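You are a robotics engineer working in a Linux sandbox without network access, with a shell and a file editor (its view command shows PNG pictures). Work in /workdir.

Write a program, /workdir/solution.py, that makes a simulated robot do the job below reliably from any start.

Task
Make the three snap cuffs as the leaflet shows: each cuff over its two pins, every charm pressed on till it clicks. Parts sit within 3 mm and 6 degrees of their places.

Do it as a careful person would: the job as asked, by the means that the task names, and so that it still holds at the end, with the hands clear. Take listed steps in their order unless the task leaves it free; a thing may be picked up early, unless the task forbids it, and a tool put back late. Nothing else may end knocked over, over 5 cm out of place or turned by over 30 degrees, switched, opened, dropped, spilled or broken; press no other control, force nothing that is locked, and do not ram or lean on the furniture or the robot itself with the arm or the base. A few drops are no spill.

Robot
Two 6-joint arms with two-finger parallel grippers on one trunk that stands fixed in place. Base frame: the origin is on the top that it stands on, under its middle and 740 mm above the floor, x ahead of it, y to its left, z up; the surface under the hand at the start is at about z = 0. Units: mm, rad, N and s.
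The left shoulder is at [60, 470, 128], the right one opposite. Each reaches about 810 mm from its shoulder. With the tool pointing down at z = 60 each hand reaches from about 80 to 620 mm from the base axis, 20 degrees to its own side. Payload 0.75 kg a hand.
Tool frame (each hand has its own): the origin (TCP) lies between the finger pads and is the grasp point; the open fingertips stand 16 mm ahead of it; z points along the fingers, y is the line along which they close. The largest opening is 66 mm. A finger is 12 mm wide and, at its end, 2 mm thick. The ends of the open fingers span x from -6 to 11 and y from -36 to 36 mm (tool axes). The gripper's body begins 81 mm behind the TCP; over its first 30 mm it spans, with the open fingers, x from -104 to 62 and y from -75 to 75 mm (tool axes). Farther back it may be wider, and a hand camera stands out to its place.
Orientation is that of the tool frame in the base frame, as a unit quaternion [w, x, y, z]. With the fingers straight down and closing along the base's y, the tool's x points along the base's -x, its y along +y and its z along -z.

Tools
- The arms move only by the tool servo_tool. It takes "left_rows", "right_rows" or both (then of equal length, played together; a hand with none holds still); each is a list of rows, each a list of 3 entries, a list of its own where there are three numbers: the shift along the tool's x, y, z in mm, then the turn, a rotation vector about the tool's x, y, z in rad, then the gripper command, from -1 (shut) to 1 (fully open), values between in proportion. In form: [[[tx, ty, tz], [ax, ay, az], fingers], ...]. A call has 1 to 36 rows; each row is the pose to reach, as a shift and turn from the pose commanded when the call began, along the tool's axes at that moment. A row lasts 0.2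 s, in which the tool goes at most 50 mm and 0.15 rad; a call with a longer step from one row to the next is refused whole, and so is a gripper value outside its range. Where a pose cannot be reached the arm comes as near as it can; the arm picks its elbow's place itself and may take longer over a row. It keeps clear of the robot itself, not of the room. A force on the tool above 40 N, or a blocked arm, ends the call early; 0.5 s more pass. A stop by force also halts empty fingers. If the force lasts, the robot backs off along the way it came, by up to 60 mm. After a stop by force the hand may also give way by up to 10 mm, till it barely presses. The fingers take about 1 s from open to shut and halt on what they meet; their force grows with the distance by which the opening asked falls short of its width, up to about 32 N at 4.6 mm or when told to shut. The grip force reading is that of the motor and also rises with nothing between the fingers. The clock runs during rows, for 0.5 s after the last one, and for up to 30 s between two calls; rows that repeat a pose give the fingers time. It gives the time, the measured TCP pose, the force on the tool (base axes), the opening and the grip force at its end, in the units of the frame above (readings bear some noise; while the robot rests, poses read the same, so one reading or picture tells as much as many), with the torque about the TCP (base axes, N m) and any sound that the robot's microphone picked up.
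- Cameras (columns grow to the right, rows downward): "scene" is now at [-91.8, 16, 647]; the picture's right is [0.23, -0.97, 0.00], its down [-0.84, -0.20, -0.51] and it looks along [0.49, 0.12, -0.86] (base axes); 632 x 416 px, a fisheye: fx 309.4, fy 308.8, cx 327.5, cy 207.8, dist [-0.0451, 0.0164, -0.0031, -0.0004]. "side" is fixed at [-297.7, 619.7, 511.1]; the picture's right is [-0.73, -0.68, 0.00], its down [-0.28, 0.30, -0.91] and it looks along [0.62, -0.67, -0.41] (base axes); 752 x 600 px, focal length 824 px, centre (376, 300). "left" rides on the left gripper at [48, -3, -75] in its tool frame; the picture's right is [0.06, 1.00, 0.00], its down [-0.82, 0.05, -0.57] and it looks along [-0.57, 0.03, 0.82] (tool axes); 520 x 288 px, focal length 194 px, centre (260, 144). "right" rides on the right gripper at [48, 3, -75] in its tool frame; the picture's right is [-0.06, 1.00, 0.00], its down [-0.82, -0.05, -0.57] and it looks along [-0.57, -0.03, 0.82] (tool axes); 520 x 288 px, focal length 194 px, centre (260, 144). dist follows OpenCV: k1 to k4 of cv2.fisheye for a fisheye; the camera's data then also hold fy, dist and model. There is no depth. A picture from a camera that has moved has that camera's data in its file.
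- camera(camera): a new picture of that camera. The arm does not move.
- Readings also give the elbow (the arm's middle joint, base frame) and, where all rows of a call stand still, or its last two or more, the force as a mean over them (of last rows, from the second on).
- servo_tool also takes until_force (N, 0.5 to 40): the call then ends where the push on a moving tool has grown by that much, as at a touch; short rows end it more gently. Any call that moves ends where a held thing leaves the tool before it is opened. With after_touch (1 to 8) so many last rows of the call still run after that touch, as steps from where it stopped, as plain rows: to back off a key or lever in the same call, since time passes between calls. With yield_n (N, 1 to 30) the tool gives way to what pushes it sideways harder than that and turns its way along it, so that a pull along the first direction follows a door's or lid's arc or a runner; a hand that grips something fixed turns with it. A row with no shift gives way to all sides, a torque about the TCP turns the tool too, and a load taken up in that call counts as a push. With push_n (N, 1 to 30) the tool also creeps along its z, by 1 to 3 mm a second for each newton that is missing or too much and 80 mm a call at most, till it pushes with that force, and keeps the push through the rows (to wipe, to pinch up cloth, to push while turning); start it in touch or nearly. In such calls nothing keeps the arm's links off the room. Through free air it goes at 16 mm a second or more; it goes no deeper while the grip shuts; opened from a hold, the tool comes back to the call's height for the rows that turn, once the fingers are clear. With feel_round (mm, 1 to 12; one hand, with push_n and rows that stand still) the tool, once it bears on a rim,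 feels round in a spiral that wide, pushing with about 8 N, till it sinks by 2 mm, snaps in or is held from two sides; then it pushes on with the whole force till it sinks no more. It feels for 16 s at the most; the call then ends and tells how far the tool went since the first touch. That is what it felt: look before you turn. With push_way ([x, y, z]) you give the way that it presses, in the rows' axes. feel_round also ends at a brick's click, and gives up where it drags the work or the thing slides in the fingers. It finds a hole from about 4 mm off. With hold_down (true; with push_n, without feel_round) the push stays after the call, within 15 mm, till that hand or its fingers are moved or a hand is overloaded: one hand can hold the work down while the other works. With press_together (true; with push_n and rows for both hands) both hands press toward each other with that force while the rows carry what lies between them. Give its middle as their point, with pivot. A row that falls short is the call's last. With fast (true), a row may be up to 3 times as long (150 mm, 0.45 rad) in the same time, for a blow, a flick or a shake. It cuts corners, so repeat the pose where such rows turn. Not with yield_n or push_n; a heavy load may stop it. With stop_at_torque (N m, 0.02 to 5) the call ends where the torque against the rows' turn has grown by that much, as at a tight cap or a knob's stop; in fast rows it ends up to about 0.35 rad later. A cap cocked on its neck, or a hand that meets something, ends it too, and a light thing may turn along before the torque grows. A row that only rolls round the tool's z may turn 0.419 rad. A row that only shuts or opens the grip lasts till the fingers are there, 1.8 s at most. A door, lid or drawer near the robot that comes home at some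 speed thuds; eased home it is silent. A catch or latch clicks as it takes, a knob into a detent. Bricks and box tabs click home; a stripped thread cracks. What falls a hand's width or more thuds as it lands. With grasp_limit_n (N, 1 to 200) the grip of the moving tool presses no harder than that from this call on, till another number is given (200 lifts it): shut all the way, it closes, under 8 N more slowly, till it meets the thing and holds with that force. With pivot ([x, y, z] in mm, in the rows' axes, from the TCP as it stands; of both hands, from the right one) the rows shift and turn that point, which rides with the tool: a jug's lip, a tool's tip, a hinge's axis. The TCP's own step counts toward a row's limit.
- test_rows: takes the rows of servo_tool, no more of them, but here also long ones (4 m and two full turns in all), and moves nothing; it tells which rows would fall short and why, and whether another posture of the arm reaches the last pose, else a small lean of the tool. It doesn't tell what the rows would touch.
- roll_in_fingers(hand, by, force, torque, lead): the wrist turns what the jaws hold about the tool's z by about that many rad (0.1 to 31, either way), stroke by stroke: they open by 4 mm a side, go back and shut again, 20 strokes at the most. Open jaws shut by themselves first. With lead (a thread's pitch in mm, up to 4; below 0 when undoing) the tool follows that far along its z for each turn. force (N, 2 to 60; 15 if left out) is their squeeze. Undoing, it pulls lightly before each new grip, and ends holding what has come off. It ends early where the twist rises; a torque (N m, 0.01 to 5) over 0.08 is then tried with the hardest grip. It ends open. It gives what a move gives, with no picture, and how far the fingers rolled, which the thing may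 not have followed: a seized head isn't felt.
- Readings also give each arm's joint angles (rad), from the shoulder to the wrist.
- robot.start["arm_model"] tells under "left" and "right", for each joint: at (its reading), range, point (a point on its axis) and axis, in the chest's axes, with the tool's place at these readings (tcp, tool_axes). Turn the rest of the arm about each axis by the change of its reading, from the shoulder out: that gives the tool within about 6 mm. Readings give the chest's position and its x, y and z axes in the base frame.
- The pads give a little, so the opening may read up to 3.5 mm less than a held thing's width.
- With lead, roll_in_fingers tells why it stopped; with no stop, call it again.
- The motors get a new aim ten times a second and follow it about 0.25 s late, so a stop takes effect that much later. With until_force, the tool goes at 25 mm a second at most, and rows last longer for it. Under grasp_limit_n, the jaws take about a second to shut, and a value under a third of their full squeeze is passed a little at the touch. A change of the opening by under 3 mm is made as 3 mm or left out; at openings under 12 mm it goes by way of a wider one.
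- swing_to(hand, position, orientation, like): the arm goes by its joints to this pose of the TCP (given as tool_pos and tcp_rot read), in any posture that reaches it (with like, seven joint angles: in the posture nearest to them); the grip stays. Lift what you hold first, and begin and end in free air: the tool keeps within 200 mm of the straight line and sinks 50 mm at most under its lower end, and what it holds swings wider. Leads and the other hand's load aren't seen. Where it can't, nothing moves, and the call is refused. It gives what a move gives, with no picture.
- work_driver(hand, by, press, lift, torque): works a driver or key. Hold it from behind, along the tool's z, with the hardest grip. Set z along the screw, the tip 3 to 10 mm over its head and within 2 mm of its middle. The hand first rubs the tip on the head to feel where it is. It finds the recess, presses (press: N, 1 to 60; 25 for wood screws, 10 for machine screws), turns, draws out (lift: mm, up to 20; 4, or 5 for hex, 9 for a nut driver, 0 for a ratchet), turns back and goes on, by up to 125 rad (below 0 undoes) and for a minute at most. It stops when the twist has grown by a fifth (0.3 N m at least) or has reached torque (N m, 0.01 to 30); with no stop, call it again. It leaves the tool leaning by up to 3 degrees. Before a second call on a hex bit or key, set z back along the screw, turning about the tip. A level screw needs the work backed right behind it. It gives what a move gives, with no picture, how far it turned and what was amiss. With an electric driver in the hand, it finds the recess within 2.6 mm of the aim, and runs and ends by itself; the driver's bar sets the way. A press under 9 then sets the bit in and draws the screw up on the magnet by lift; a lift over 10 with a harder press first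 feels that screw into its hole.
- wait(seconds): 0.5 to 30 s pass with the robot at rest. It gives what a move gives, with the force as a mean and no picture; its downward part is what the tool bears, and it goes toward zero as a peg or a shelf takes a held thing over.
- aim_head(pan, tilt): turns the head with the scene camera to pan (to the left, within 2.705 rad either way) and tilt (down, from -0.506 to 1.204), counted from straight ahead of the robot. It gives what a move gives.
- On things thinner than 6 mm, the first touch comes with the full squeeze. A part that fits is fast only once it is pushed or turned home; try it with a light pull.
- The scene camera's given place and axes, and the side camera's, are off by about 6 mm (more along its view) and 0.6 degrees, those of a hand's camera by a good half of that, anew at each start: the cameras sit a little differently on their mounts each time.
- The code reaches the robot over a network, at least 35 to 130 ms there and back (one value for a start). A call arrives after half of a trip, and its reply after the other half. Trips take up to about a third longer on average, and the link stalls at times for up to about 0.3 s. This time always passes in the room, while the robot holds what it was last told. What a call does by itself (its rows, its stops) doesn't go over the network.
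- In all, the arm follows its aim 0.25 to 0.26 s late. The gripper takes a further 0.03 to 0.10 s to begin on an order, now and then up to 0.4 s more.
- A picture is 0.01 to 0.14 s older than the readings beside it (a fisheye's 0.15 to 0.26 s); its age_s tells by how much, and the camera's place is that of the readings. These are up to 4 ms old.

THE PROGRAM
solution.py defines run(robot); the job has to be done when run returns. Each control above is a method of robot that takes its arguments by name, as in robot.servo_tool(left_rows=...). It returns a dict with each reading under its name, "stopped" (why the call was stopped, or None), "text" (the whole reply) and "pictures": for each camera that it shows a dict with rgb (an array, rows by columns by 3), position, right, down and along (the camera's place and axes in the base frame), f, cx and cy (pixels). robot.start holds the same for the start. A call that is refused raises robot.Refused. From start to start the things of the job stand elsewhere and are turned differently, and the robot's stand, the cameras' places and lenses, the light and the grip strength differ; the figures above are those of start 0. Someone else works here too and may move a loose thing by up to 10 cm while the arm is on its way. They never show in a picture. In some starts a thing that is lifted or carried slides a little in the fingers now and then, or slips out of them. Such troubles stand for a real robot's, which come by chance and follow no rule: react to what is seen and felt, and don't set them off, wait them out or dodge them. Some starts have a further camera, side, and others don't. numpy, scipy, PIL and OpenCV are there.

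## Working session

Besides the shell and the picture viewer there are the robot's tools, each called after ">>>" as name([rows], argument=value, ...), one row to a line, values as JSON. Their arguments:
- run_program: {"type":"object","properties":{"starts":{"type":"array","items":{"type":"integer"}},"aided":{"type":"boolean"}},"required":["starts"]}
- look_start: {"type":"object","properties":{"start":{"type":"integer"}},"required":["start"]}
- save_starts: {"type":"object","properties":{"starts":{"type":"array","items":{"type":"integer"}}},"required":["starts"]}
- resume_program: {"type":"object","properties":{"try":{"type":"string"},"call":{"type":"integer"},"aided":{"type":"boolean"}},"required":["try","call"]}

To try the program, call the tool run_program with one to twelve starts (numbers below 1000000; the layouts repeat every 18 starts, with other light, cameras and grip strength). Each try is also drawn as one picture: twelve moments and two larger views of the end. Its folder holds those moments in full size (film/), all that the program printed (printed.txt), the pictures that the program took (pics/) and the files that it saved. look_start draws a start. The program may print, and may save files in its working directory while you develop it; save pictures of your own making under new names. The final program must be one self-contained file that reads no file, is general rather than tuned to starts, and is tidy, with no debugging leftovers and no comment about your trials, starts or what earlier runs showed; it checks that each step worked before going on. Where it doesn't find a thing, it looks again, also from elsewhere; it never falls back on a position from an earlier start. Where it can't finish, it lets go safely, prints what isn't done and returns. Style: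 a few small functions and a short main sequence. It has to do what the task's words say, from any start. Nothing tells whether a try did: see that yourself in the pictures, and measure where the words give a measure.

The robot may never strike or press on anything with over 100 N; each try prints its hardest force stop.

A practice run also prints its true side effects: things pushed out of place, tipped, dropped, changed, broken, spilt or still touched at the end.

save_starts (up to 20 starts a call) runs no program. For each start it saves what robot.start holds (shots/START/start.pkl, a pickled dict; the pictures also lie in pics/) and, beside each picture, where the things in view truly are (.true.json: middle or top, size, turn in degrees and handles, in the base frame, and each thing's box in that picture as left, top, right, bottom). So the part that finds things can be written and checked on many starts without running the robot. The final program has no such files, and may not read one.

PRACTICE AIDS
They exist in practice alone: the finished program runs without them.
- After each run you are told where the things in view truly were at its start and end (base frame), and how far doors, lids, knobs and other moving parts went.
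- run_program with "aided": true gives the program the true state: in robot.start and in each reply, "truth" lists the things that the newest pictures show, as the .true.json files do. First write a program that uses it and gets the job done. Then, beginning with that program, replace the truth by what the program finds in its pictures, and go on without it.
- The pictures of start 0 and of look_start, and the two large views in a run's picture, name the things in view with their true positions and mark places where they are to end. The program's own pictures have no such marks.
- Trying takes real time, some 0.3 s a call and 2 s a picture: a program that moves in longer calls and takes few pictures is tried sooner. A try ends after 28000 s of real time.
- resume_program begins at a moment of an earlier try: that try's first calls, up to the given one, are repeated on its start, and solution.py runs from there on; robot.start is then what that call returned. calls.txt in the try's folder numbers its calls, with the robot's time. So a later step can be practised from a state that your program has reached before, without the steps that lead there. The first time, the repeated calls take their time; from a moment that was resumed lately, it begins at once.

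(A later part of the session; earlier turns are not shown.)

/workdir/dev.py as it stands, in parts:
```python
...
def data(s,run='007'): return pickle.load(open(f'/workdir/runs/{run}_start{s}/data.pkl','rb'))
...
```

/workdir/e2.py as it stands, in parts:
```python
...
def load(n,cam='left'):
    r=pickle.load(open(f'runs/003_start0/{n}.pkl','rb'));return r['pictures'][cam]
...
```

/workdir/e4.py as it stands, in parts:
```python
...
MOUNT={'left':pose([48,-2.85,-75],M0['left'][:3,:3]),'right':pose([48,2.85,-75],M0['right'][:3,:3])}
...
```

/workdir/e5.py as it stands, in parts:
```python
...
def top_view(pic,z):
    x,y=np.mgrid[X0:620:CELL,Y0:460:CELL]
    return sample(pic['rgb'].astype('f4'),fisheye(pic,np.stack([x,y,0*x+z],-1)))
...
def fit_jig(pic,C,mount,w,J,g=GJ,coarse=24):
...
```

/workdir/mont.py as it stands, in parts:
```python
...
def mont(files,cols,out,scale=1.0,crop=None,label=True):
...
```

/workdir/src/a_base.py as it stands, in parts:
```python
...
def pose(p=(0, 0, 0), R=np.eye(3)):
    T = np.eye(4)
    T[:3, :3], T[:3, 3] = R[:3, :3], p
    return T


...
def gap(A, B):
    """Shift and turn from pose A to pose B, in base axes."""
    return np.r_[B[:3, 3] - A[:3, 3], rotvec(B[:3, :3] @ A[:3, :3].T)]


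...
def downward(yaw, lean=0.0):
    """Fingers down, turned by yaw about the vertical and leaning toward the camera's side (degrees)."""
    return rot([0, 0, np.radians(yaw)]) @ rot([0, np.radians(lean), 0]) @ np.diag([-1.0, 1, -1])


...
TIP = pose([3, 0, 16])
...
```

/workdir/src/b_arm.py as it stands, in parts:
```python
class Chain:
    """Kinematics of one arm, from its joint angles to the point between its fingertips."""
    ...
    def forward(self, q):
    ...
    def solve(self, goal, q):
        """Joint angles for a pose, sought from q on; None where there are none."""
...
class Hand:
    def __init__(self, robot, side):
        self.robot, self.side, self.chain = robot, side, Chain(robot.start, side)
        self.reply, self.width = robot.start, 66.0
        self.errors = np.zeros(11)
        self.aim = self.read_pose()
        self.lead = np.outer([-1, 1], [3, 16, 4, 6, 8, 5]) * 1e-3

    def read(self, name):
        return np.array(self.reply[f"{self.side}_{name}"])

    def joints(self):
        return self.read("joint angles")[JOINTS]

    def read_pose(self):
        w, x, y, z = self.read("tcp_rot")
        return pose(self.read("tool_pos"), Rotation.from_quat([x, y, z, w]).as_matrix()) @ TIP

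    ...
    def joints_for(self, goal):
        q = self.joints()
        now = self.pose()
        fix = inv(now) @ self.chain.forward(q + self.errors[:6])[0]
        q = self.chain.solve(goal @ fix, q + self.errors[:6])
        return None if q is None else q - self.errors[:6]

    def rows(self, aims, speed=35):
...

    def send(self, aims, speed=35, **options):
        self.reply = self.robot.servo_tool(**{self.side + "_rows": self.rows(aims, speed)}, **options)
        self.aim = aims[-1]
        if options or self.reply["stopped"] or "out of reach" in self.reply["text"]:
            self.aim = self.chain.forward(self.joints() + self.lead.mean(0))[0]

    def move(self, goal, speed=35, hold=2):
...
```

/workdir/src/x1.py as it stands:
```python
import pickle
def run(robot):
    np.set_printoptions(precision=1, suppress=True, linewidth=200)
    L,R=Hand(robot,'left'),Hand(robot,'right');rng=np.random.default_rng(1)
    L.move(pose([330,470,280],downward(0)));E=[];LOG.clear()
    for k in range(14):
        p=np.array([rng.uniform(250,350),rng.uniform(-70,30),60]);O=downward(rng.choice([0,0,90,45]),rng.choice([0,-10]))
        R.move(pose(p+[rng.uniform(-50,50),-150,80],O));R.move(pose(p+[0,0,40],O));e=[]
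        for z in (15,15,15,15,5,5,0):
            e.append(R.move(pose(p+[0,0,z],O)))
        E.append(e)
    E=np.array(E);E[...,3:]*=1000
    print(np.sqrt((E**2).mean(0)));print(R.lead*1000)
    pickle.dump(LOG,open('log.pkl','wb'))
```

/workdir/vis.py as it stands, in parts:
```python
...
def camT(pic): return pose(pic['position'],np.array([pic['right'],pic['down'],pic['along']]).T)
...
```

```bash
cd /workdir; python - <<'E'
import pickle,numpy as np
np.set_printoptions(precision=0, suppress=True, linewidth=220)
L=pickle.load(open('runs/009_start3/log.pkl','rb'))
f=lambda v:' '.join('%4d'%round(x*1000) for x in v)
for l in L[9:45]: print(f(np.clip(l['q']-l['q0'],-.999,.999)),'| lead',f(l['lead']),'| rest',f(l['rest']),'| left',f(l['left']),l['clock'])
E
```

```text
 -87 -807  977 -154 -258  -43 | lead   -3  -46   13    1   -7   -3 | rest    0  -24   14    4   -8   -1 | left    8   33   -9   -7    9    9 20.1
 154  515 -554  -14   94  146 | lead    9   24    8   -4   -1    8 | rest    6    2    7   -2   -1    6 | left  -10  -22  -14    7    2  -15 22.5
 -10   -1   38    4  -70   -2 | lead   -5  -15   -5    7    1   -7 | rest   -2  -15   -4    4    1   -6 | left    0    0    9    2   -6   -1 23.8
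   0    0    9    2   -6   -1 | lead   -1  -15    2    9   -4   -6 | rest   -1  -15   -1    5   -2   -6 | left    1   -1    8    1   -7    0 25.2
   1   -1    8    1   -7    0 | lead   -1  -15    9   10   -9   -6 | rest   -1  -15    3    6   -5   -6 | left    1   -1   -4   -5    5    7 26.6
   1   -1   -4   -5    5    7 | lead   -1  -15   -3    2    0   -4 | rest   -1  -15    1    4   -2   -6 | left    0   -1    2    3   -4   -2 27.9
   0    9   20    1  -32    3 | lead   -1    7    6    6   -5   -6 | rest   -1  -15    2    5   -4   -7 | left    1    0    7   -2    2    4 29.3
   1    0    7   -2    2    4 | lead   -1  -15   12    4   -3   -3 | rest   -1  -15    5    4   -3   -5 | left    1    1   -2   -1   -3    5 30.6
   1    6    7   -2  -17    8 | lead   -1    6   10    3   -4    2 | rest   -1  -15    4    4   -5   -3 | left    0   -1    4    0   -5    1 32.0
-376 -589  551  170  -74 -999 | lead   -4  -37   14    5   -8   -8 | rest   -1  -16    6    4   -7   -3 | left    1   28  -15   -7    8    4 34.5
 250  436 -415  -54    5  270 | lead    2   28  -14   -2    1    5 | rest   -1    6   -6   -1    0    0 | left    4   -7   -6    1    3   -2 36.7
   4   19   42   -1  -70    2 | lead    5   22   -3    0    1    4 | rest    2    1  -11    0    2   -2 | left    1   -8    4   -2   -2    7 38.1
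   1   -8    4   -2   -2    7 | lead    3  -20    0   -1   -1    9 | rest    3   -2   -9    0    1    1 | left    0   -5    8    5   -5   -7 39.5
   0   -5    8    5   -5   -7 | lead    3  -25    7    0   -5   -7 | rest    3   -4   -6    2   -1   -1 | left    1   -3    0    1    3    6 40.9
   1   -3    0    1    3    6 | lead    3  -27   -6    2    3    4 | rest    3   -5   -6    2    1    1 | left   -1   -1    4    0   -1   -6 42.4
  -1   11   21   -1  -30   -4 | lead    0   16    7    2   -2   -2 | rest    3   -6   -6    2    0   -1 | left   -2   -2   -2    2   -1    1 43.7
  -2   -2   -2    2   -1    1 | lead   -2  -28  -19    1   -3   -1 | rest    2   -7   -7    2    0   -1 | left   -1   -2   16   -1    0   -2 45.2
  -1    5   24   -1  -14   -1 | lead    2   15    5    2   -3   -1 | rest    2   -7   -1    2    0   -1 | left   -1   -5   -2    2    5   -5 46.5
 -67 -218   20   57  362  690 | lead   -2  -29    3    0    2   -1 | rest    2   -9   -2    2    2   -1 | left    3    6    4    2   -2    1 49.1
 155  515 -660    2  154  152 | lead    8   16   -3    2    1    0 | rest    5   -5    2    3    0    0 | left   -4   -3    0   -3   -5    2 51.3
  -4    6   67   -3  -81    2 | lead   -2   13    7    2   -5    2 | rest    1   -7    2    1   -4    2 | left    1  -14   14    2   -7   -5 52.8
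   1  -14   14    2   -7   -5 | lead    2  -27   18   -1  -10    2 | rest    2  -13    8    2   -7   -1 | left    0  -13    1    6    4   -3 54.2
   0  -13    1    6    4   -3 | lead    2  -38   19    4   -3    0 | rest    2  -18    8    4   -5   -2 | left    1   -5   -1    5    4   -2 55.6
   1   -5   -1    5    4   -2 | lead    2  -42    8    9    0   -2 | rest    2  -20    8    6   -4   -2 | left    1    0    1   -2   -3    1 56.9
   1    6   24   -2  -32    1 | lead    2    1   18    4   -8   -2 | rest    2  -20    8    5   -5   -2 | left    0    1   -2    4    7   -1 58.3
   0    1   -2    4    7   -1 | lead    2    2   -2    7   -2   -2 | rest    2  -20    7    7   -2   -2 | left    1    0    0   -5    0    1 59.6
   1    4   11   -5  -14    1 | lead    2    3   16    7   -2   -3 | rest    2  -19    7    5   -2   -2 | left    1    4    3   -5  -11    1 61.1
-115 -689  776   -3  -90 -900 | lead   -2  -41   19    3  -11   -1 | rest    2  -18    8    3   -7   -2 | left    1   21    0   -4    5    1 63.6
 122  524 -582   -4   83  122 | lead    6   22   -3    0    2   -1 | rest    3   -1    8    0   -3   -1 | left    0    1  -18    3    3   -2 65.8
   0   20   36    3  -70   -2 | lead    3   23    4    3   -5   -2 | rest    3    0   -6    3   -1   -2 | left   -1  -14    6    3   -3   -6 67.4
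  -1  -14    6    3   -3   -6 | lead    3  -24    9    6   -8   -7 | rest    3   -6   -4    4   -2   -5 | left   -1   -8    3    2    1    1 68.7
  -1   -8    3    2    1    1 | lead   -1  -30   12    7   -2   -3 | rest    3   -9   -2    5   -2   -4 | left    0    1   -2    0    1    3 70.1
   0    1   -2    0    1    3 | lead    3   12  -17    5   -2    0 | rest    3   -9   -3    5   -2   -3 | left   -1    2    3    1   -1    4 71.5
  -1   11   22    1  -29    4 | lead    3   13   10    7   -7    3 | rest    3   -8   -2    5   -2   -2 | left   -1   -4    6   -3   -2   -4 72.8
  -1   -4    6   -3   -2   -4 | lead    3  -29   16    2   -9   -6 | rest    3  -10    1    3   -3   -3 | left   -2   -5    1    5   -6    0 74.2
  -2    0   10    5  -20    0 | lead   -1  -12   17    5  -14   -3 | rest    3  -12    1    5   -5   -3 | left   -3    1   -2    2    0    0 75.5
```

```bash
cd /workdir; cat > src/x2.py <<'E'
import pickle
def run(robot):
    L,R=Hand(robot,'left'),Hand(robot,'right');rng=np.random.default_rng(1);out=[]
    L.move(pose([330,470,280],downward(0)))
    for p,O in (([300,-10,70],downward(45,0)),([300,-300,70],downward(30,0)),([450,-200,70],downward(0,20))):
        R.move(pose(p,O),hold=6);q0=R.joints_for(pose(p,O));c=np.zeros(6);log=[]
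        for k in range(90):
            c=np.clip(c+rng.normal(size=6)*rng.choice([.004,.012])*[.6,2,1.3,1,1,1],-np.array([15,45,35,25,25,20])*1e-3,np.array([15,45,35,25,25,20])*1e-3);n=int(rng.choice([1,1,3,8]))
            R.send([R.chain.forward(q0+c)[0]]*n)
            log.append((c,n,R.joints()-q0,R.chain.solve(R.read_pose(),q0)-q0,R.reply['clock']))
        out.append(log)
    pickle.dump(out,open('log.pkl','wb'))
E
cat src/a_base.py src/b_arm.py src/x2.py > solution.py
```

```text
(no output)
```

>>> run_program(starts=[3,0,9])

```text
start 3: the program ran to its end; ended at 352 s after 274 calls; force stops 0; side effects: none; picture: runs/010_start3/film.png
truly, at the start (base frame, mm): brown leather cuff middle [393.0, 197.0, 20.0], turned -9.0 degrees; black leather cuff middle [406.0, 280.0, 20.0], turned -9.0 degrees; beige leather cuff middle [399.0, 239.0, 20.0], turned -9.0 degrees; teal snap charm middle [462.0, -96.0, 7.0], turned -110.0 degrees; yellow snap charm middle [409.0, -184.0, 7.0], turned -25.0 degrees; teal snap charm middle [404.0, -363.0, 8.0], turned 107.0 degrees; red snap charm middle [201.0, 24.0, 7.0], turned -82.0 degrees; white snap charm middle [186.0, -216.0, 7.0], turned 124.0 degrees; white snap charm middle [292.0, -321.0, 15.0], turned -128.0 degrees; red snap charm middle [68.0, -162.0, 7.0], turned -33.0 degrees; purple snap charm middle [213.0, -129.0, 7.0], turned 84.0 degrees; green snap charm middle [387.0, -288.0, 15.0], turned -128.0 degrees; purple snap charm middle [467.0, -221.0, 7.0], turned -122.0 degrees; charm board middle [327.0, -291.0, 7.0], turned -99.0 degrees; cuff rest middle [399.0, 239.0, 8.0], turned -99.0 degrees; cuff leaflet middle [615.0, -91.0, 133.0], turned -94.0 degrees
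truly, at the end (base frame, mm): brown leather cuff middle [393.0, 197.0, 20.0], turned -9.0 degrees; black leather cuff middle [406.0, 280.0, 20.0], turned -9.0 degrees; beige leather cuff middle [399.0, 239.0, 20.0], turned -9.0 degrees; teal snap charm middle [462.0, -96.0, 7.0], turned -110.0 degrees; yellow snap charm middle [409.0, -184.0, 7.0], turned -25.0 degrees; teal snap charm middle [404.0, -363.0, 8.0], turned 107.0 degrees; red snap charm middle [201.0, 24.0, 7.0], turned -82.0 degrees; white snap charm middle [186.0, -216.0, 7.0], turned 124.0 degrees; white snap charm middle [292.0, -321.0, 15.0], turned -128.0 degrees; red snap charm middle [68.0, -162.0, 7.0], turned -33.0 degrees; purple snap charm middle [213.0, -129.0, 7.0], turned 84.0 degrees; green snap charm middle [387.0, -288.0, 15.0], turned -128.0 degrees; purple snap charm middle [467.0, -221.0, 7.0], turned -122.0 degrees; charm board middle [327.0, -291.0, 7.0], turned -99.0 degrees; cuff leaflet middle [636.0, -91.0, 133.0], turned -90.0 degrees; white round bead middle [329.0, 464.0, 15.0], turned 90.0 degrees

start 0: the program ran to its end; ended at 360 s after 274 calls; force stops 0; side effects: none; picture: runs/010_start0/film.png
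truly, at the start (base frame, mm): brown leather cuff middle [356.0, 185.0, 20.0], turned 19.0 degrees; black leather cuff middle [328.0, 265.0, 20.0], turned 19.0 degrees; beige leather cuff middle [342.0, 225.0, 20.0], turned 19.0 degrees; teal snap charm middle [324.0, 4.0, 19.0], turned 10.0 degrees; yellow snap charm middle [164.0, -53.0, 7.0], turned -123.0 degrees; teal snap charm middle [438.0, -206.0, 7.0], turned -95.0 degrees; red snap charm middle [348.0, -277.0, 15.0], turned -75.0 degrees; white snap charm middle [299.0, -130.0, 13.0], turned -133.0 degrees; white snap charm middle [157.0, -115.0, 7.0], turned 87.0 degrees; red snap charm middle [183.0, 37.0, 7.0], turned -165.0 degrees; purple snap charm middle [281.0, 15.0, 19.0], turned 57.0 degrees; green snap charm middle [458.0, -375.0, 7.0], turned 90.0 degrees; purple snap charm middle [321.0, -405.0, 7.0], turned -180.0 degrees; charm board middle [279.0, -251.0, 7.0], turned -96.0 degrees; cuff leaflet middle [576.0, 95.0, 133.0], turned -89.0 degrees; cuff rest middle [342.0, 225.0, 8.0], turned -71.0 degrees
truly, at the end (base frame, mm): brown leather cuff middle [356.0, 185.0, 20.0], turned 19.0 degrees; black leather cuff middle [328.0, 265.0, 20.0], turned 19.0 degrees; beige leather cuff middle [342.0, 225.0, 20.0], turned 19.0 degrees; teal snap charm middle [324.0, 4.0, 19.0], turned 10.0 degrees; yellow snap charm middle [164.0, -53.0, 7.0], turned -123.0 degrees; teal snap charm middle [438.0, -206.0, 7.0], turned -95.0 degrees; red snap charm middle [348.0, -277.0, 15.0], turned -75.0 degrees; white snap charm middle [299.0, -130.0, 13.0], turned -133.0 degrees; white snap charm middle [157.0, -115.0, 7.0], turned 87.0 degrees; red snap charm middle [183.0, 37.0, 7.0], turned -165.0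 degrees; purple snap charm middle [281.0, 15.0, 19.0], turned 57.0 degrees; green snap charm middle [458.0, -375.0, 7.0], turned 90.0 degrees; purple snap charm middle [321.0, -405.0, 7.0], turned -180.0 degrees; charm board middle [279.0, -251.0, 7.0], turned -96.0 degrees; pink letter bead middle [367.0, 426.0, 15.0], turned -90.0 degrees; blue letter bead middle [291.0, 426.0, 15.0], turned -90.0 degrees

start 9: the program ran to its end; ended at 357 s after 274 calls; force stops 0; side effects: none; picture: runs/010_start9/film.png
truly, at the start (base frame, mm): brown leather cuff middle [292.0, 197.0, 20.0], turned -5.0 degrees; black leather cuff middle [299.0, 280.0, 20.0], turned -5.0 degrees; beige leather cuff middle [296.0, 238.0, 20.0], turned -5.0 degrees; teal snap charm middle [425.0, -6.0, 7.0], turned -48.0 degrees; yellow snap charm middle [158.0, -124.0, 7.0], turned 122.0 degrees; teal snap charm middle [498.0, -161.0, 7.0], turned 83.0 degrees; red snap charm middle [288.0, -156.0, 7.0], turned 77.0 degrees; white snap charm middle [216.0, 66.0, 7.0], turned -157.0 degrees; white snap charm middle [401.0, -111.0, 7.0], turned -19.0 degrees; red snap charm middle [370.0, 14.0, 19.0], turned 138.0 degrees; purple snap charm middle [424.0, -261.0, 7.0], turned 38.0 degrees; green snap charm middle [160.0, -307.0, 7.0], turned 132.0 degrees; purple snap charm middle [173.0, -358.0, 7.0], turned 168.0 degrees; cuff rest middle [296.0, 238.0, 8.0], turned -95.0 degrees; cuff leaflet middle [588.0, 112.0, 133.0], turned -80.0 degrees; charm board middle [310.0, -245.0, 7.0], turned -90.0 degrees
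truly, at the end (base frame, mm): brown leather cuff middle [292.0, 197.0, 20.0], turned -5.0 degrees; black leather cuff middle [299.0, 280.0, 20.0], turned -5.0 degrees; beige leather cuff middle [296.0, 238.0, 20.0], turned -5.0 degrees; teal snap charm middle [425.0, -6.0, 7.0], turned -48.0 degrees; yellow snap charm middle [158.0, -124.0, 7.0], turned 122.0 degrees; teal snap charm middle [498.0, -161.0, 7.0], turned 83.0 degrees; red snap charm middle [288.0, -156.0, 7.0], turned 77.0 degrees; white snap charm middle [216.0, 66.0, 7.0], turned -157.0 degrees; white snap charm middle [401.0, -111.0, 7.0], turned -19.0 degrees; red snap charm middle [370.0, 14.0, 19.0], turned 138.0 degrees; purple snap charm middle [424.0, -261.0, 7.0], turned 38.0 degrees; green snap charm middle [160.0, -307.0, 7.0], turned 132.0 degrees; purple snap charm middle [173.0, -358.0, 7.0], turned 168.0 degrees; charm board middle [310.0, -245.0, 7.0], turned -90.0 degrees; white round bead middle [329.0, 464.0, 15.0], turned 90.0 degrees; black round bead middle [329.0, 502.0, 15.0], turned 90.0 degrees
```

```bash
cd /workdir; cat > t.py <<'E'
import pickle,numpy as np
from scipy.optimize import least_squares
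def sim(p,c,q,dt):
    b,d,tau,tf=p;x=q[:-1].copy();n=24;h=dt/n
    for i in range(n):
        e=c-b-x;x=x+np.clip(e,-abs(d),abs(d))*(1-np.exp(-h/np.exp(tau)))+(e-np.clip(e,-abs(d),abs(d)))*(1-np.exp(-h/.12))
    return x
for s in (3,0,9):
    for log in pickle.load(open(f'runs/010_start{s}/log.pkl','rb')):
        C=np.array([l[0] for l in log])*1000;Q=np.array([(l[2]+l[3])/2 for l in log])*1000;T=np.array([l[4] for l in log]);o=''
        for j in range(6):
            r=min((least_squares(lambda p:sim([*p,0],C[1:,j],Q[:,j],np.diff(T)-.4)-Q[1:,j],[0,8,t0],loss='soft_l1') for t0 in (0,2.5)),key=lambda r:r.cost)
            o+='| b%4.0f d%3.0f T%5.1f r%.1f '%(r.x[0],abs(r.x[1]),min(np.exp(r.x[2]),99),np.sqrt((r.fun**2).mean()))
        print(s,o)
E
python t.py
```

```text
3 | b   1 d  3 T  9.2 r0.9 | b -12 d 24 T 20.2 r1.6 | b   2 d  6 T  7.2 r3.9 | b   3 d  3 T 12.5 r1.7 | b  -2 d  5 T  1.1 r3.9 | b  -2 d  3 T 25.4 r2.3 
3 | b   2 d  4 T 12.8 r1.9 | b   0 d 15 T 16.3 r1.7 | b  -4 d  9 T  6.4 r1.7 | b  -7 d  2 T  5.3 r2.0 | b   2 d  8 T  1.4 r2.8 | b   3 d  4 T 67.2 r3.3 
3 | b   1 d  4 T  6.4 r1.3 | b -16 d 22 T 76.0 r1.9 | b   3 d  9 T 10.8 r4.5 | b  -5 d  3 T  6.5 r1.5 | b  -1 d  6 T  1.7 r3.8 | b  -0 d  5 T  1.6 r2.5 
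0 | b  -1 d  2 T 99.0 r0.7 | b -16 d 23 T 30.7 r1.3 | b   2 d  7 T  3.8 r3.2 | b   9 d  2 T  4.5 r1.8 | b  -3 d  6 T  6.0 r3.1 | b  -3 d  3 T 13.6 r2.1 
0 | b   1 d  3 T  2.2 r1.3 | b  -1 d 15 T 27.4 r1.3 | b  -2 d  8 T  5.4 r1.4 | b  -1 d  3 T  3.1 r1.9 | b   2 d  3 T  9.6 r1.9 | b   1 d  4 T  4.1 r3.0 
0 | b   1 d  3 T 12.1 r0.6 | b -15 d 22 T 45.6 r1.8 | b   4 d  7 T  2.1 r3.5 | b  -0 d  3 T  3.0 r1.6 | b  -1 d  5 T 10.6 r2.8 | b   0 d  4 T 13.2 r1.7 
9 | b  -0 d  3 T  7.6 r0.8 | b -14 d 25 T 17.2 r1.3 | b   2 d  7 T  2.9 r3.7 | b   5 d  3 T  6.8 r2.2 | b  -1 d  4 T  7.4 r3.0 | b  -3 d  5 T  5.7 r2.5 
9 | b   4 d  3 T 10.4 r1.4 | b  -2 d 17 T 26.1 r1.4 | b  -3 d  7 T  3.5 r1.9 | b  -6 d  4 T  1.4 r2.1 | b   3 d  5 T  2.5 r2.4 | b   7 d  4 T  2.9 r3.2 
9 | b   2 d  3 T  4.0 r0.8 | b -16 d 21 T 37.6 r1.4 | b   5 d  7 T  3.0 r3.6 | b  -4 d  2 T  3.3 r1.5 | b  -2 d  4 T 12.2 r3.1 | b   2 d  4 T  7.0 r1.8 
```

```bash
cd /workdir; cat > t.py <<'E'
import pickle,numpy as np,cv2
log=pickle.load(open('runs/010_start0/log.pkl','rb'))[0]
C=np.array([l[0] for l in log])*1000;Q=np.array([l[2] for l in log])*1000;Q2=np.array([l[3] for l in log])*1000;N=[l[1] for l in log]
im=np.full((6*150,1500,3),255,'u1')
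for j in range(6):
    y=lambda v:int(75+150*j-v*(1.5 if j==1 else 2.4))
    cv2.line(im,(0,y(0)),(1500,y(0)),(200,200,200))
    for k in range(60):
        cv2.line(im,(k*25,y(C[k,j])),(k*25+24,y(C[k,j])),(0,0,0) if N[k]<8 else (0,160,0),2)
        cv2.circle(im,(k*25+22,y(Q[k,j])),3,(0,0,255),-1);cv2.circle(im,(k*25+18,y(Q2[k,j])),2,(255,0,0),-1)
cv2.imwrite('v/a.png',im)
E
python t.py
```

```text
(no output)
```

View /workdir/v/a.png

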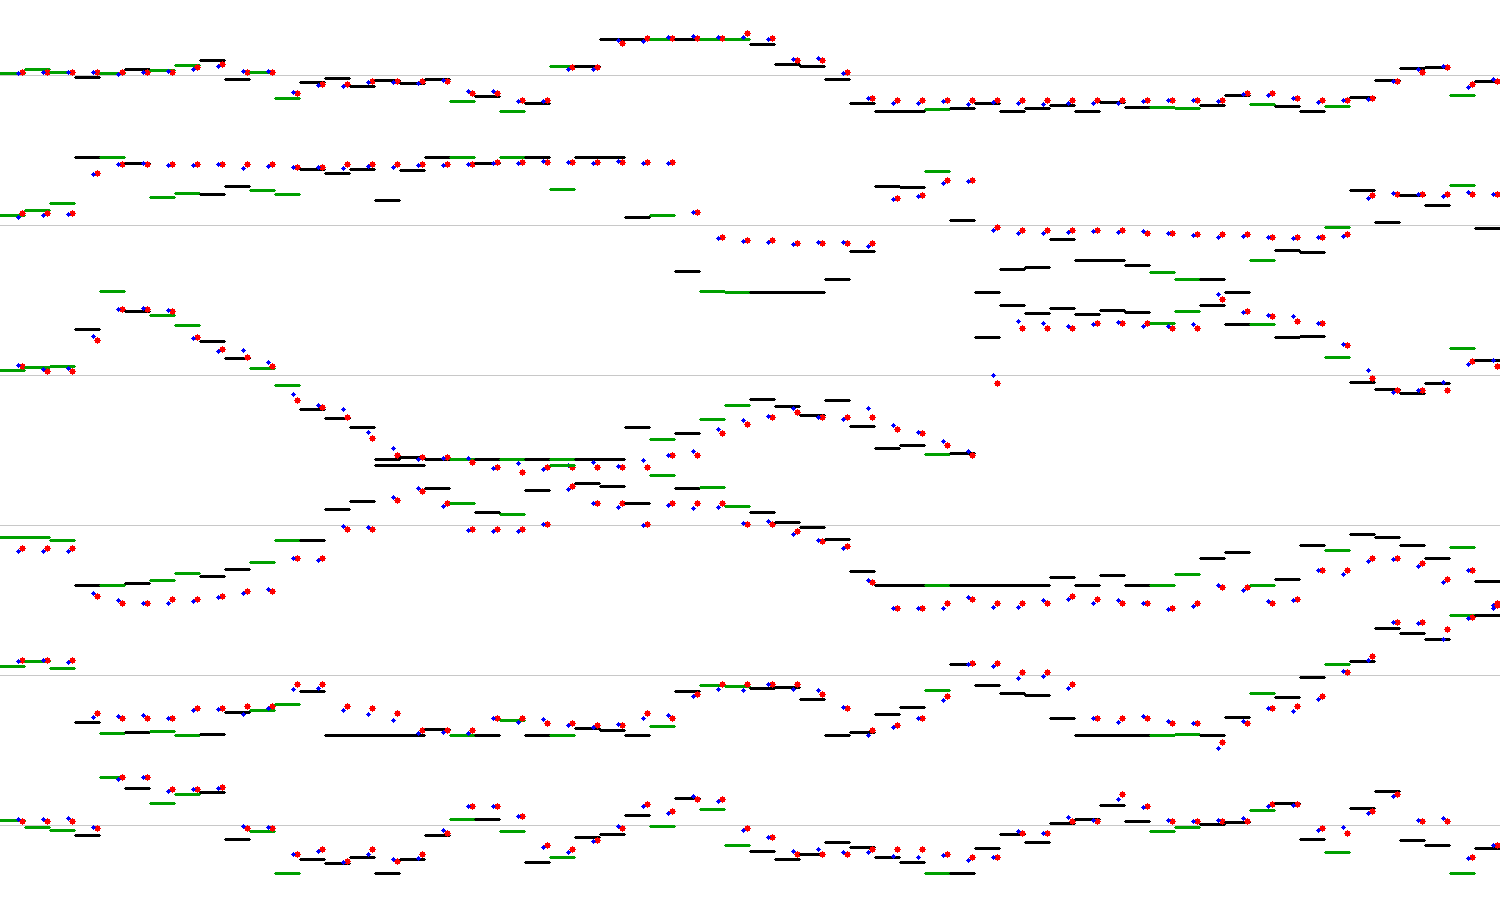

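```bash
cd /workdir; cat > t.py <<'E'
import pickle,numpy as np
from scipy.optimize import least_squares
np.set_printoptions(precision=2, suppress=True, linewidth=220)
exec(open('src/a_base.py').read()+open('src/b_arm.py').read())
st=pickle.load(open('shots/0/start.pkl','rb'));K=Chain(st,'right')
def sim(p,c,q,dt):
    b,d,tau=p.reshape(3,6);x=q[:-1].copy();n=16;h=dt[:,None]/n;d=abs(d)
    for i in range(n):
        e=c-b-x;x=x+np.clip(e,-d,d)*(1-np.exp(-h/np.exp(tau)))+(e-np.clip(e,-d,d))*(1-np.exp(-h/.12))
    return x
for s in (0,9):
    for log,(p,O) in zip(pickle.load(open(f'runs/010_start{s}/log.pkl','rb')),(([300,-10,70],downward(45,0)),([300,-300,70],downward(30,0)),([450,-200,70],downward(0,20)))):
        J=K.forward(K.solve(pose(p,O),np.array([.7,.3,1.4,0,1.4,.3])))[1]
        C=np.array([l[0] for l in log])*1000;Q=np.array([l[3] for l in log])*1000;T=np.array([l[4] for l in log])
        f=lambda p:(sim(p,C[1:],Q,np.diff(T)-.4)-Q[1:])@J.T*[1e-3,1e-3,1e-3,1,1,1]
        r=least_squares(lambda p:(f(p)/[.4,.4,.4,3,3,3]).ravel(),np.r_[np.zeros(6),3,20,7,3,5,4,np.ones(6)*2],loss='soft_l1');e=f(r.x)
        print(s,r.x[:6].round(),r.x[6:12].round(),np.exp(r.x[12:]).clip(0,99).round(),np.sqrt((e**2).mean(0)),'ac',(e[1:]*e[:-1]).mean(0)/(e**2).mean(0))
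E
python t.py
```

```text
0 [ -1. -16.   3.   9.  -2.  -3.] [ 2. 22.  8.  2.  4.  4.] [12. 44.  3.  9.  3.  5.] [0.38 0.53 0.69 2.42 2.02 1.93] ac [ 0.   -0.21  0.06 -0.05 -0.12 -0.03]
0 [ 1. -2. -2. -0.  3.  0.] [ 3. 15.  8.  2.  3.  3.] [ 3. 31.  6. 17.  7.  7.] [0.44 0.38 0.41 1.93 2.05 2.2 ] ac [ 0.15  0.11  0.19 -0.18  0.11  0.03]
0 [  1. -15.   4.  -0.  -2.  -0.] [ 3. 22.  7.  3.  3.  4.] [ 7. 21.  3.  3. 17.  6.] [0.52 0.38 0.86 2.03 2.46 1.7 ] ac [-0.04  0.19  0.29  0.04 -0.1  -0.07]
9 [ -1. -15.   2.   5.  -2.  -2.] [ 3. 24.  6.  3. -3.  5.] [12. 43.  3.  7.  2.  4.] [0.5  0.5  0.89 2.38 2.37 2.36] ac [ 0.08  0.07  0.22 -0.    0.04 -0.08]
9 [ 4. -2. -3. -5.  3.  6.] [ 3. 16.  6.  3.  8.  4.] [ 7. 16.  4.  2.  2.  2.] [0.51 0.46 0.44 2.27 2.24 2.63] ac [ 0.06  0.02  0.15 -0.04 -0.07 -0.09]
9 [  2. -16.   4.  -4.  -2.   2.] [ 3. 22.  6.  3.  3.  4.] [ 4. 32.  4.  2.  4.  5.] [0.6  0.46 0.82 1.92 2.97 1.91] ac [ 0.05  0.26  0.04 -0.08 -0.22 -0.1 ]
```

```bash
cd /workdir; python - <<'E'
s=open('src/b_arm.py').read()
s=s[:s.index('    def send(')]+'''    def friction(self, q):
        """How far the aim must lie from each joint to hold it, and how much farther to move it."""
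        T, J = self.chain.forward(q)
        reach = norm((T[:3, 3] - 216 * T[:3, 2] - self.chain.points[0])[:2])
        return self.bias + [0, 0.0146 - 5.6e-5 * reach, 0, 0, 0, 0], np.array([2.5, 7 + 0.029 * reach, 6, 2.5, 3.5, 3.5]) * 1e-3

    def send(self, aims, speed=35, **options):
        self.reply = self.robot.servo_tool(**{self.side + "_rows": self.rows(aims, speed)}, **options)
        self.aim = aims[-1]
        if options or self.reply["stopped"] or "out of reach" in self.reply["text"]:
            self.aim = self.chain.forward(self.joints() + self.friction(self.joints())[0])[0]

    def move(self, goal, speed=35):
        q = self.joints_for(goal)
        step, (rest, band) = q - self.joints(), self.friction(q)
        way = np.clip(step / 0.002, -1, 1)
        self.send([self.chain.forward(q + rest + band * way)[0]] * 4 + [self.chain.forward(q + rest)[0]], speed)
        left = self.joints_for(goal) - self.joints()
        self.bias += 0.4 * np.clip(left, -0.01, 0.01) * (abs(way) == 1)
        LOG.append(dict(q0=q-step, q=q, lead=rest+band*way, rest=rest, left=left, clock=self.reply["clock"]))
        return gap(self.pose(), goal)
LOG=[]
'''
s=s.replace("        self.lead = np.outer([-1, 1], [3, 16, 4, 6, 8, 5]) * 1e-3\n","        self.bias = np.zeros(6)\n")
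open('src/b_arm.py','w').write(s)
E
sed -i 's/print(R.lead\*1000)/print(R.bias*1000)/' src/x1.py; cat src/a_base.py src/b_arm.py src/x1.py > solution.py
```

```text
(no output)
```

>>> run_program(starts=[3])

```text
start 3: the program ran to its end; ended at 233 s after 127 calls; force stops 0; side effects: none; picture: runs/011_start3/film.png
truly, at the start (base frame, mm): brown leather cuff middle [393.0, 197.0, 20.0], turned -9.0 degrees; black leather cuff middle [406.0, 280.0, 20.0], turned -9.0 degrees; beige leather cuff middle [399.0, 239.0, 20.0], turned -9.0 degrees; teal snap charm middle [462.0, -96.0, 7.0], turned -110.0 degrees; yellow snap charm middle [409.0, -184.0, 7.0], turned -25.0 degrees; teal snap charm middle [404.0, -363.0, 8.0], turned 107.0 degrees; red snap charm middle [201.0, 24.0, 7.0], turned -82.0 degrees; white snap charm middle [186.0, -216.0, 7.0], turned 124.0 degrees; white snap charm middle [292.0, -321.0, 15.0], turned -128.0 degrees; red snap charm middle [68.0, -162.0, 7.0], turned -33.0 degrees; purple snap charm middle [213.0, -129.0, 7.0], turned 84.0 degrees; green snap charm middle [387.0, -288.0, 15.0], turned -128.0 degrees; purple snap charm middle [467.0, -221.0, 7.0], turned -122.0 degrees; charm board middle [327.0, -291.0, 7.0], turned -99.0 degrees; cuff rest middle [399.0, 239.0, 8.0], turned -99.0 degrees; cuff leaflet middle [615.0, -91.0, 133.0], turned -94.0 degrees
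truly, at the end (base frame, mm): brown leather cuff middle [393.0, 197.0, 20.0], turned -9.0 degrees; black leather cuff middle [406.0, 280.0, 20.0], turned -9.0 degrees; beige leather cuff middle [399.0, 239.0, 20.0], turned -9.0 degrees; teal snap charm middle [462.0, -96.0, 7.0], turned -110.0 degrees; yellow snap charm middle [409.0, -184.0, 7.0], turned -25.0 degrees; teal snap charm middle [404.0, -363.0, 8.0], turned 107.0 degrees; red snap charm middle [201.0, 24.0, 7.0], turned -82.0 degrees; white snap charm middle [186.0, -216.0, 7.0], turned 124.0 degrees; white snap charm middle [292.0, -321.0, 15.0], turned -128.0 degrees; red snap charm middle [68.0, -162.0, 7.0], turned -33.0 degrees; purple snap charm middle [213.0, -129.0, 7.0], turned 84.0 degrees; green snap charm middle [387.0, -288.0, 15.0], turned -128.0 degrees; purple snap charm middle [467.0, -221.0, 7.0], turned -122.0 degrees; cuff rest middle [399.0, 239.0, 8.0], turned -99.0 degrees; white round bead middle [329.0, 464.0, 15.0], turned 90.0 degrees; black round bead middle [329.0, 502.0, 15.0], turned 90.0 degrees
[[0.9 1.2 1.8 3.8 3.4 2.9]
 [1.  0.9 1.3 2.4 2.7 2.3]
 [1.  1.1 1.2 3.6 3.7 3.7]
 [0.5 0.7 1.7 4.5 2.9 2.5]
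 [0.5 1.  1.4 4.2 2.  2.7]
 [0.6 1.1 1.6 4.1 2.8 1.8]
 [0.7 1.2 1.6 4.4 2.2 3.5]]
[ 1.2 -5.3  6.3  3.3 -3.4 -2.5]
```

```bash
cd /workdir; cat > src/x3.py <<'E'
import pickle
def run(robot):
    L,R=Hand(robot,'left'),Hand(robot,'right');out=[]
    L.move(pose([330,470,280],downward(0)));T=pose([300,-60,70],downward(80,0))
    R.move(T);q0=R.joints_for(T);d=np.array([.02,.05,.03,.03,-.03,.03])
    for k in range(44):
        c=0*d if k<10 else d*(k%2) if k<26 else d*(k-26)/12*.5
        R.send([R.chain.forward(q0+c)[0]]*4)
        out.append((c,R.joints()-q0,R.read_pose(),robot.camera(camera='right')['pictures']['right']))
    pickle.dump((q0,out),open('log.pkl','wb'))
E
cat src/a_base.py src/b_arm.py src/x3.py > solution.py
```

```text
(no output)
```

>>> run_program(starts=[0])

```text
start 0: the program ran to its end; ended at 75 s after 90 calls; force stops 0; side effects: none; picture: runs/012_start0/film.png
truly, at the start (base frame, mm): brown leather cuff middle [356.0, 185.0, 20.0], turned 19.0 degrees; black leather cuff middle [328.0, 265.0, 20.0], turned 19.0 degrees; beige leather cuff middle [342.0, 225.0, 20.0], turned 19.0 degrees; teal snap charm middle [324.0, 4.0, 19.0], turned 10.0 degrees; yellow snap charm middle [164.0, -53.0, 7.0], turned -123.0 degrees; teal snap charm middle [438.0, -206.0, 7.0], turned -95.0 degrees; red snap charm middle [348.0, -277.0, 15.0], turned -75.0 degrees; white snap charm middle [299.0, -130.0, 13.0], turned -133.0 degrees; white snap charm middle [157.0, -115.0, 7.0], turned 87.0 degrees; red snap charm middle [183.0, 37.0, 7.0], turned -165.0 degrees; purple snap charm middle [281.0, 15.0, 19.0], turned 57.0 degrees; green snap charm middle [458.0, -375.0, 7.0], turned 90.0 degrees; purple snap charm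 middle [321.0, -405.0, 7.0], turned -180.0 degrees; charm board middle [279.0, -251.0, 7.0], turned -96.0 degrees; cuff leaflet middle [576.0, 95.0, 133.0], turned -89.0 degrees; cuff rest middle [342.0, 225.0, 8.0], turned -71.0 degrees
truly, at the end (base frame, mm): brown leather cuff middle [356.0, 185.0, 20.0], turned 19.0 degrees; black leather cuff middle [328.0, 265.0, 20.0], turned 19.0 degrees; beige leather cuff middle [342.0, 225.0, 20.0], turned 19.0 degrees; teal snap charm middle [324.0, 4.0, 19.0], turned 10.0 degrees; yellow snap charm middle [164.0, -53.0, 7.0], turned -123.0 degrees; teal snap charm middle [438.0, -206.0, 7.0], turned -95.0 degrees; red snap charm middle [348.0, -277.0, 15.0], turned -75.0 degrees; white snap charm middle [299.0, -130.0, 13.0], turned -133.0 degrees; white snap charm middle [157.0, -115.0, 7.0], turned 87.0 degrees; red snap charm middle [183.0, 37.0, 7.0], turned -165.0 degrees; purple snap charm middle [281.0, 15.0, 19.0], turned 57.0 degrees; green snap charm middle [458.0, -375.0, 7.0], turned 90.0 degrees; purple snap charm middle [321.0, -405.0, 7.0], turned -180.0 degrees; charm board middle [279.0, -251.0, 7.0], turned -96.0 degrees; pink letter bead middle [367.0, 426.0, 15.0], turned -90.0 degrees; blue letter bead middle [291.0, 426.0, 15.0], turned -90.0 degrees
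```

```bash
cd /workdir; cat > t.py <<'E'
from e5 import *
exec(open('src/a_base.py').read()+open('src/b_arm.py').read())
K=Chain(pickle.load(open('shots/0/start.pkl','rb')),'right');mt=pickle.load(open('mounts7.pkl','rb'))[0,'right']
q0,out=pickle.load(open('runs/012_start0/log.pkl','rb'));J=pose([306,-7,0]);f=lambda v:' '.join('%5.1f'%x for x in v);T0=None
for k,(c,q,T,pic) in enumerate(out):
    C=camT(pic)@inv(MOUNT['right'])@mt
    J1=fit_jig(pic,C,mt,66,J,coarse=16 if k==0 else 0)[0]
    if k==0:J=J1
    V=J@inv(J1)@C@inv(mt)@TIP;A=K.forward(q0+c)[0];Cc=camT(pic)@inv(MOUNT['right'])@TIP
    S=[1,1,1,1e3,1e3,1e3]
    if k%10<7 or k>26: print(k,'read-cmd',f(gap(A,T)*S),'| cam-read',f(gap(T,Cc)[:3]),'| vis-cam',f(gap(Cc,V)*S))
E
python t.py
```

```text
0 read-cmd   0.3  -0.7   1.5  -2.3  -7.7  -4.8 | cam-read   0.4   0.6   1.0 | vis-cam   0.0  -0.0  -0.0  -0.0   0.0  -0.0
1 read-cmd   0.4  -0.6   1.4  -2.3  -7.7  -4.8 | cam-read   0.4   0.5   1.1 | vis-cam   0.0  -0.1  -0.2   1.0   0.1  -0.2
2 read-cmd   0.5  -0.6   1.4  -2.3  -7.7  -4.8 | cam-read   0.4   0.5   1.0 | vis-cam  -0.0  -0.1  -0.1   1.0  -0.2   0.1
3 read-cmd   0.6  -0.6   1.3  -2.3  -7.7  -4.8 | cam-read   0.4   0.5   1.0 | vis-cam   0.0  -0.0  -0.0   0.6   0.3  -0.1
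4 read-cmd   0.7  -0.6   1.2  -2.3  -7.7  -4.8 | cam-read   0.4   0.6   1.0 | vis-cam   0.0  -0.2   0.0   0.7   1.1   0.3
5 read-cmd   0.7  -0.6   1.2  -2.3  -7.7  -4.8 | cam-read   0.4   0.6   1.0 | vis-cam   0.1  -0.1   0.0   0.2   0.6   0.3
6 read-cmd   0.8  -0.6   1.1  -0.8  -6.4  -4.8 | cam-read   0.4   0.5   1.0 | vis-cam   0.1  -0.2   0.0   0.7   0.8   0.6
10 read-cmd   1.2  -0.6   0.7  -0.8  -6.4  -4.8 | cam-read   0.3   0.6   1.1 | vis-cam  -0.1  -0.3  -0.0   0.7   1.3   0.5
11 read-cmd   3.9   0.1   6.2   3.3 -11.9   0.8 | cam-read   0.4   0.9   0.9 | vis-cam   0.2  -1.1  -0.2   1.0  -0.6  -0.9
12 read-cmd  -2.5  -3.2 -16.7 -34.4  15.0   0.8 | cam-read   0.4   0.6   1.0 | vis-cam   0.2  -0.5   0.1   0.1   1.2  -0.9
13 read-cmd   2.9   0.2   6.6   7.6 -10.9  -2.2 | cam-read   0.6   0.7   1.1 | vis-cam   0.1  -0.8  -0.3   0.6   0.2  -1.4
14 read-cmd  -2.2  -2.7 -16.8 -35.7  16.5  -3.5 | cam-read   0.4   0.6   1.2 | vis-cam   0.3  -0.5   0.2   0.3   1.4  -0.9
15 read-cmd   3.5   0.1   6.1   4.4 -13.5  -3.6 | cam-read   0.5   0.7   0.9 | vis-cam   0.1  -0.9  -0.2   0.6   0.1  -1.4
16 read-cmd  -1.6  -2.8 -17.4 -37.5  12.4  -0.7 | cam-read   0.5   0.8   1.1 | vis-cam   0.3  -0.6   0.1  -0.2   1.2  -1.0
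20 read-cmd  -2.4  -2.1 -16.0 -35.7  16.5  -2.0 | cam-read   0.5   0.7   1.3 | vis-cam   0.3  -0.5  -0.1  -0.0   1.2  -0.3
21 read-cmd   2.8   0.7   6.6   9.9 -16.8   0.7 | cam-read   0.4   0.5   0.9 | vis-cam   0.2  -0.8  -0.3   0.5  -0.3  -1.3
22 read-cmd  -2.5  -2.7 -16.7 -37.2  15.3   0.8 | cam-read   0.2   0.7   1.1 | vis-cam   0.3  -0.7   0.0   0.4   1.1  -0.9
23 read-cmd   3.4   0.1   6.1   5.8 -15.0  -2.1 | cam-read   0.5   0.5   1.1 | vis-cam   0.3  -0.8  -0.2   0.6   0.5  -0.9
24 read-cmd  -2.9  -2.7 -16.5 -37.5  12.4  -0.7 | cam-read   0.4   0.6   0.9 | vis-cam   0.2  -0.6   0.2  -0.4   0.1  -1.0
25 read-cmd   2.8   1.2   6.3   4.6 -13.4   0.7 | cam-read   0.5   0.6   1.1 | vis-cam   0.2  -0.8  -0.4   0.5  -0.1  -1.1
26 read-cmd  -2.0  -2.0 -16.7 -37.5  12.4  -0.7 | cam-read   0.3   0.7   1.3 | vis-cam   0.3  -0.6  -0.1  -0.0   0.7  -0.8
27 read-cmd  -1.2  -2.1 -14.6 -33.4  10.1  -1.2 | cam-read   0.7   0.7   1.3 | vis-cam  -0.0  -0.5  -0.2   0.2   1.0  -1.0
28 read-cmd  -0.4  -2.2 -12.8 -31.0   6.5   0.9 | cam-read   0.7   0.8   1.2 | vis-cam  -0.1  -0.4  -0.2   0.4   0.2  -0.8
29 read-cmd   0.2  -1.4 -11.1 -28.2   5.7  -1.1 | cam-read   0.4   0.8   1.2 | vis-cam   0.2  -0.7  -0.0  -0.2   0.9  -0.9
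30 read-cmd   0.8  -1.5  -9.4 -25.5   5.0  -0.3 | cam-read   0.4   0.8   1.1 | vis-cam   0.2  -0.6   0.0  -0.4   1.5  -0.7
31 read-cmd   1.4  -1.7  -8.1 -24.3   2.9   0.5 | cam-read   0.4   0.8   1.1 | vis-cam   0.2  -0.7  -0.0   0.3   1.6  -0.5
32 read-cmd   1.9  -1.2  -7.0 -18.9  -0.9   2.8 | cam-read   0.4   0.6   1.2 | vis-cam   0.1  -0.4  -0.1   0.3   1.0  -1.0
33 read-cmd   2.0  -0.9  -5.6 -17.5  -0.2   2.1 | cam-read   0.4   0.7   1.0 | vis-cam   0.1  -0.7  -0.1   0.2  -0.1  -0.4
34 read-cmd   2.2  -1.3  -4.5 -17.7  -3.5   4.4 | cam-read   0.3   0.8   1.0 | vis-cam   0.1  -0.6   0.1  -0.6   0.3  -0.8
35 read-cmd   1.6  -1.6  -4.3 -14.8  -1.5  -1.9 | cam-read   0.5   0.9   1.0 | vis-cam   0.2  -0.5  -0.1   0.2   0.7  -1.0
36 read-cmd   1.7  -1.7  -4.5 -12.2  -5.1  -1.1 | cam-read   0.4   0.7   1.1 | vis-cam   0.3  -0.7  -0.1   0.3   0.3  -1.0
37 read-cmd   1.2  -1.2  -3.2 -11.0  -7.1  -0.3 | cam-read   0.4   0.9   1.1 | vis-cam  -0.1  -0.7  -0.1  -0.1   0.1  -1.1
38 read-cmd   1.0  -1.1  -1.7 -12.3  -6.1   0.6 | cam-read   0.5   0.5   1.0 | vis-cam   0.1  -0.5  -0.0   0.2   0.1  -0.5
39 read-cmd   1.7  -1.1  -0.4 -11.0  -8.1   1.4 | cam-read   0.5   0.4   1.0 | vis-cam   0.0  -0.4  -0.1   0.5   0.2  -0.7
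40 read-cmd   2.3  -1.2   0.8  -8.2  -8.8   2.2 | cam-read   0.5   0.4   1.1 | vis-cam   0.1  -0.5  -0.1   0.5   0.7  -0.7
41 read-cmd   2.6  -0.5   2.0  -5.4  -9.6   3.0 | cam-read   0.2   0.7   0.9 | vis-cam   0.2  -0.8  -0.2  -0.3  -0.3  -0.6
42 read-cmd   3.2  -0.3   3.0  -1.3 -11.9   3.8 | cam-read   0.3   0.7   0.8 | vis-cam   0.2  -0.8  -0.2  -0.2  -0.6  -0.8
43 read-cmd   2.6   0.4   3.0   1.4 -12.7  -1.0 | cam-read   0.4   0.5   1.3 | vis-cam  -0.0  -0.7  -0.3   0.4  -0.4  -0.9
```

```bash
cd /workdir; cat > t.py <<'E'
from e5 import *
ims=[]
for s in (0,9,12,16):
    t=top_view(data(s)['data'][0]['pic'],15)[::-1,::-1,::-1].astype('u1');ims.append(cv2.resize(t,None,fx=1.6,fy=1.6,interpolation=cv2.INTER_CUBIC))
mont(ims,2,'v/a.png')
E
python t.py
```

```text
(no output)
```

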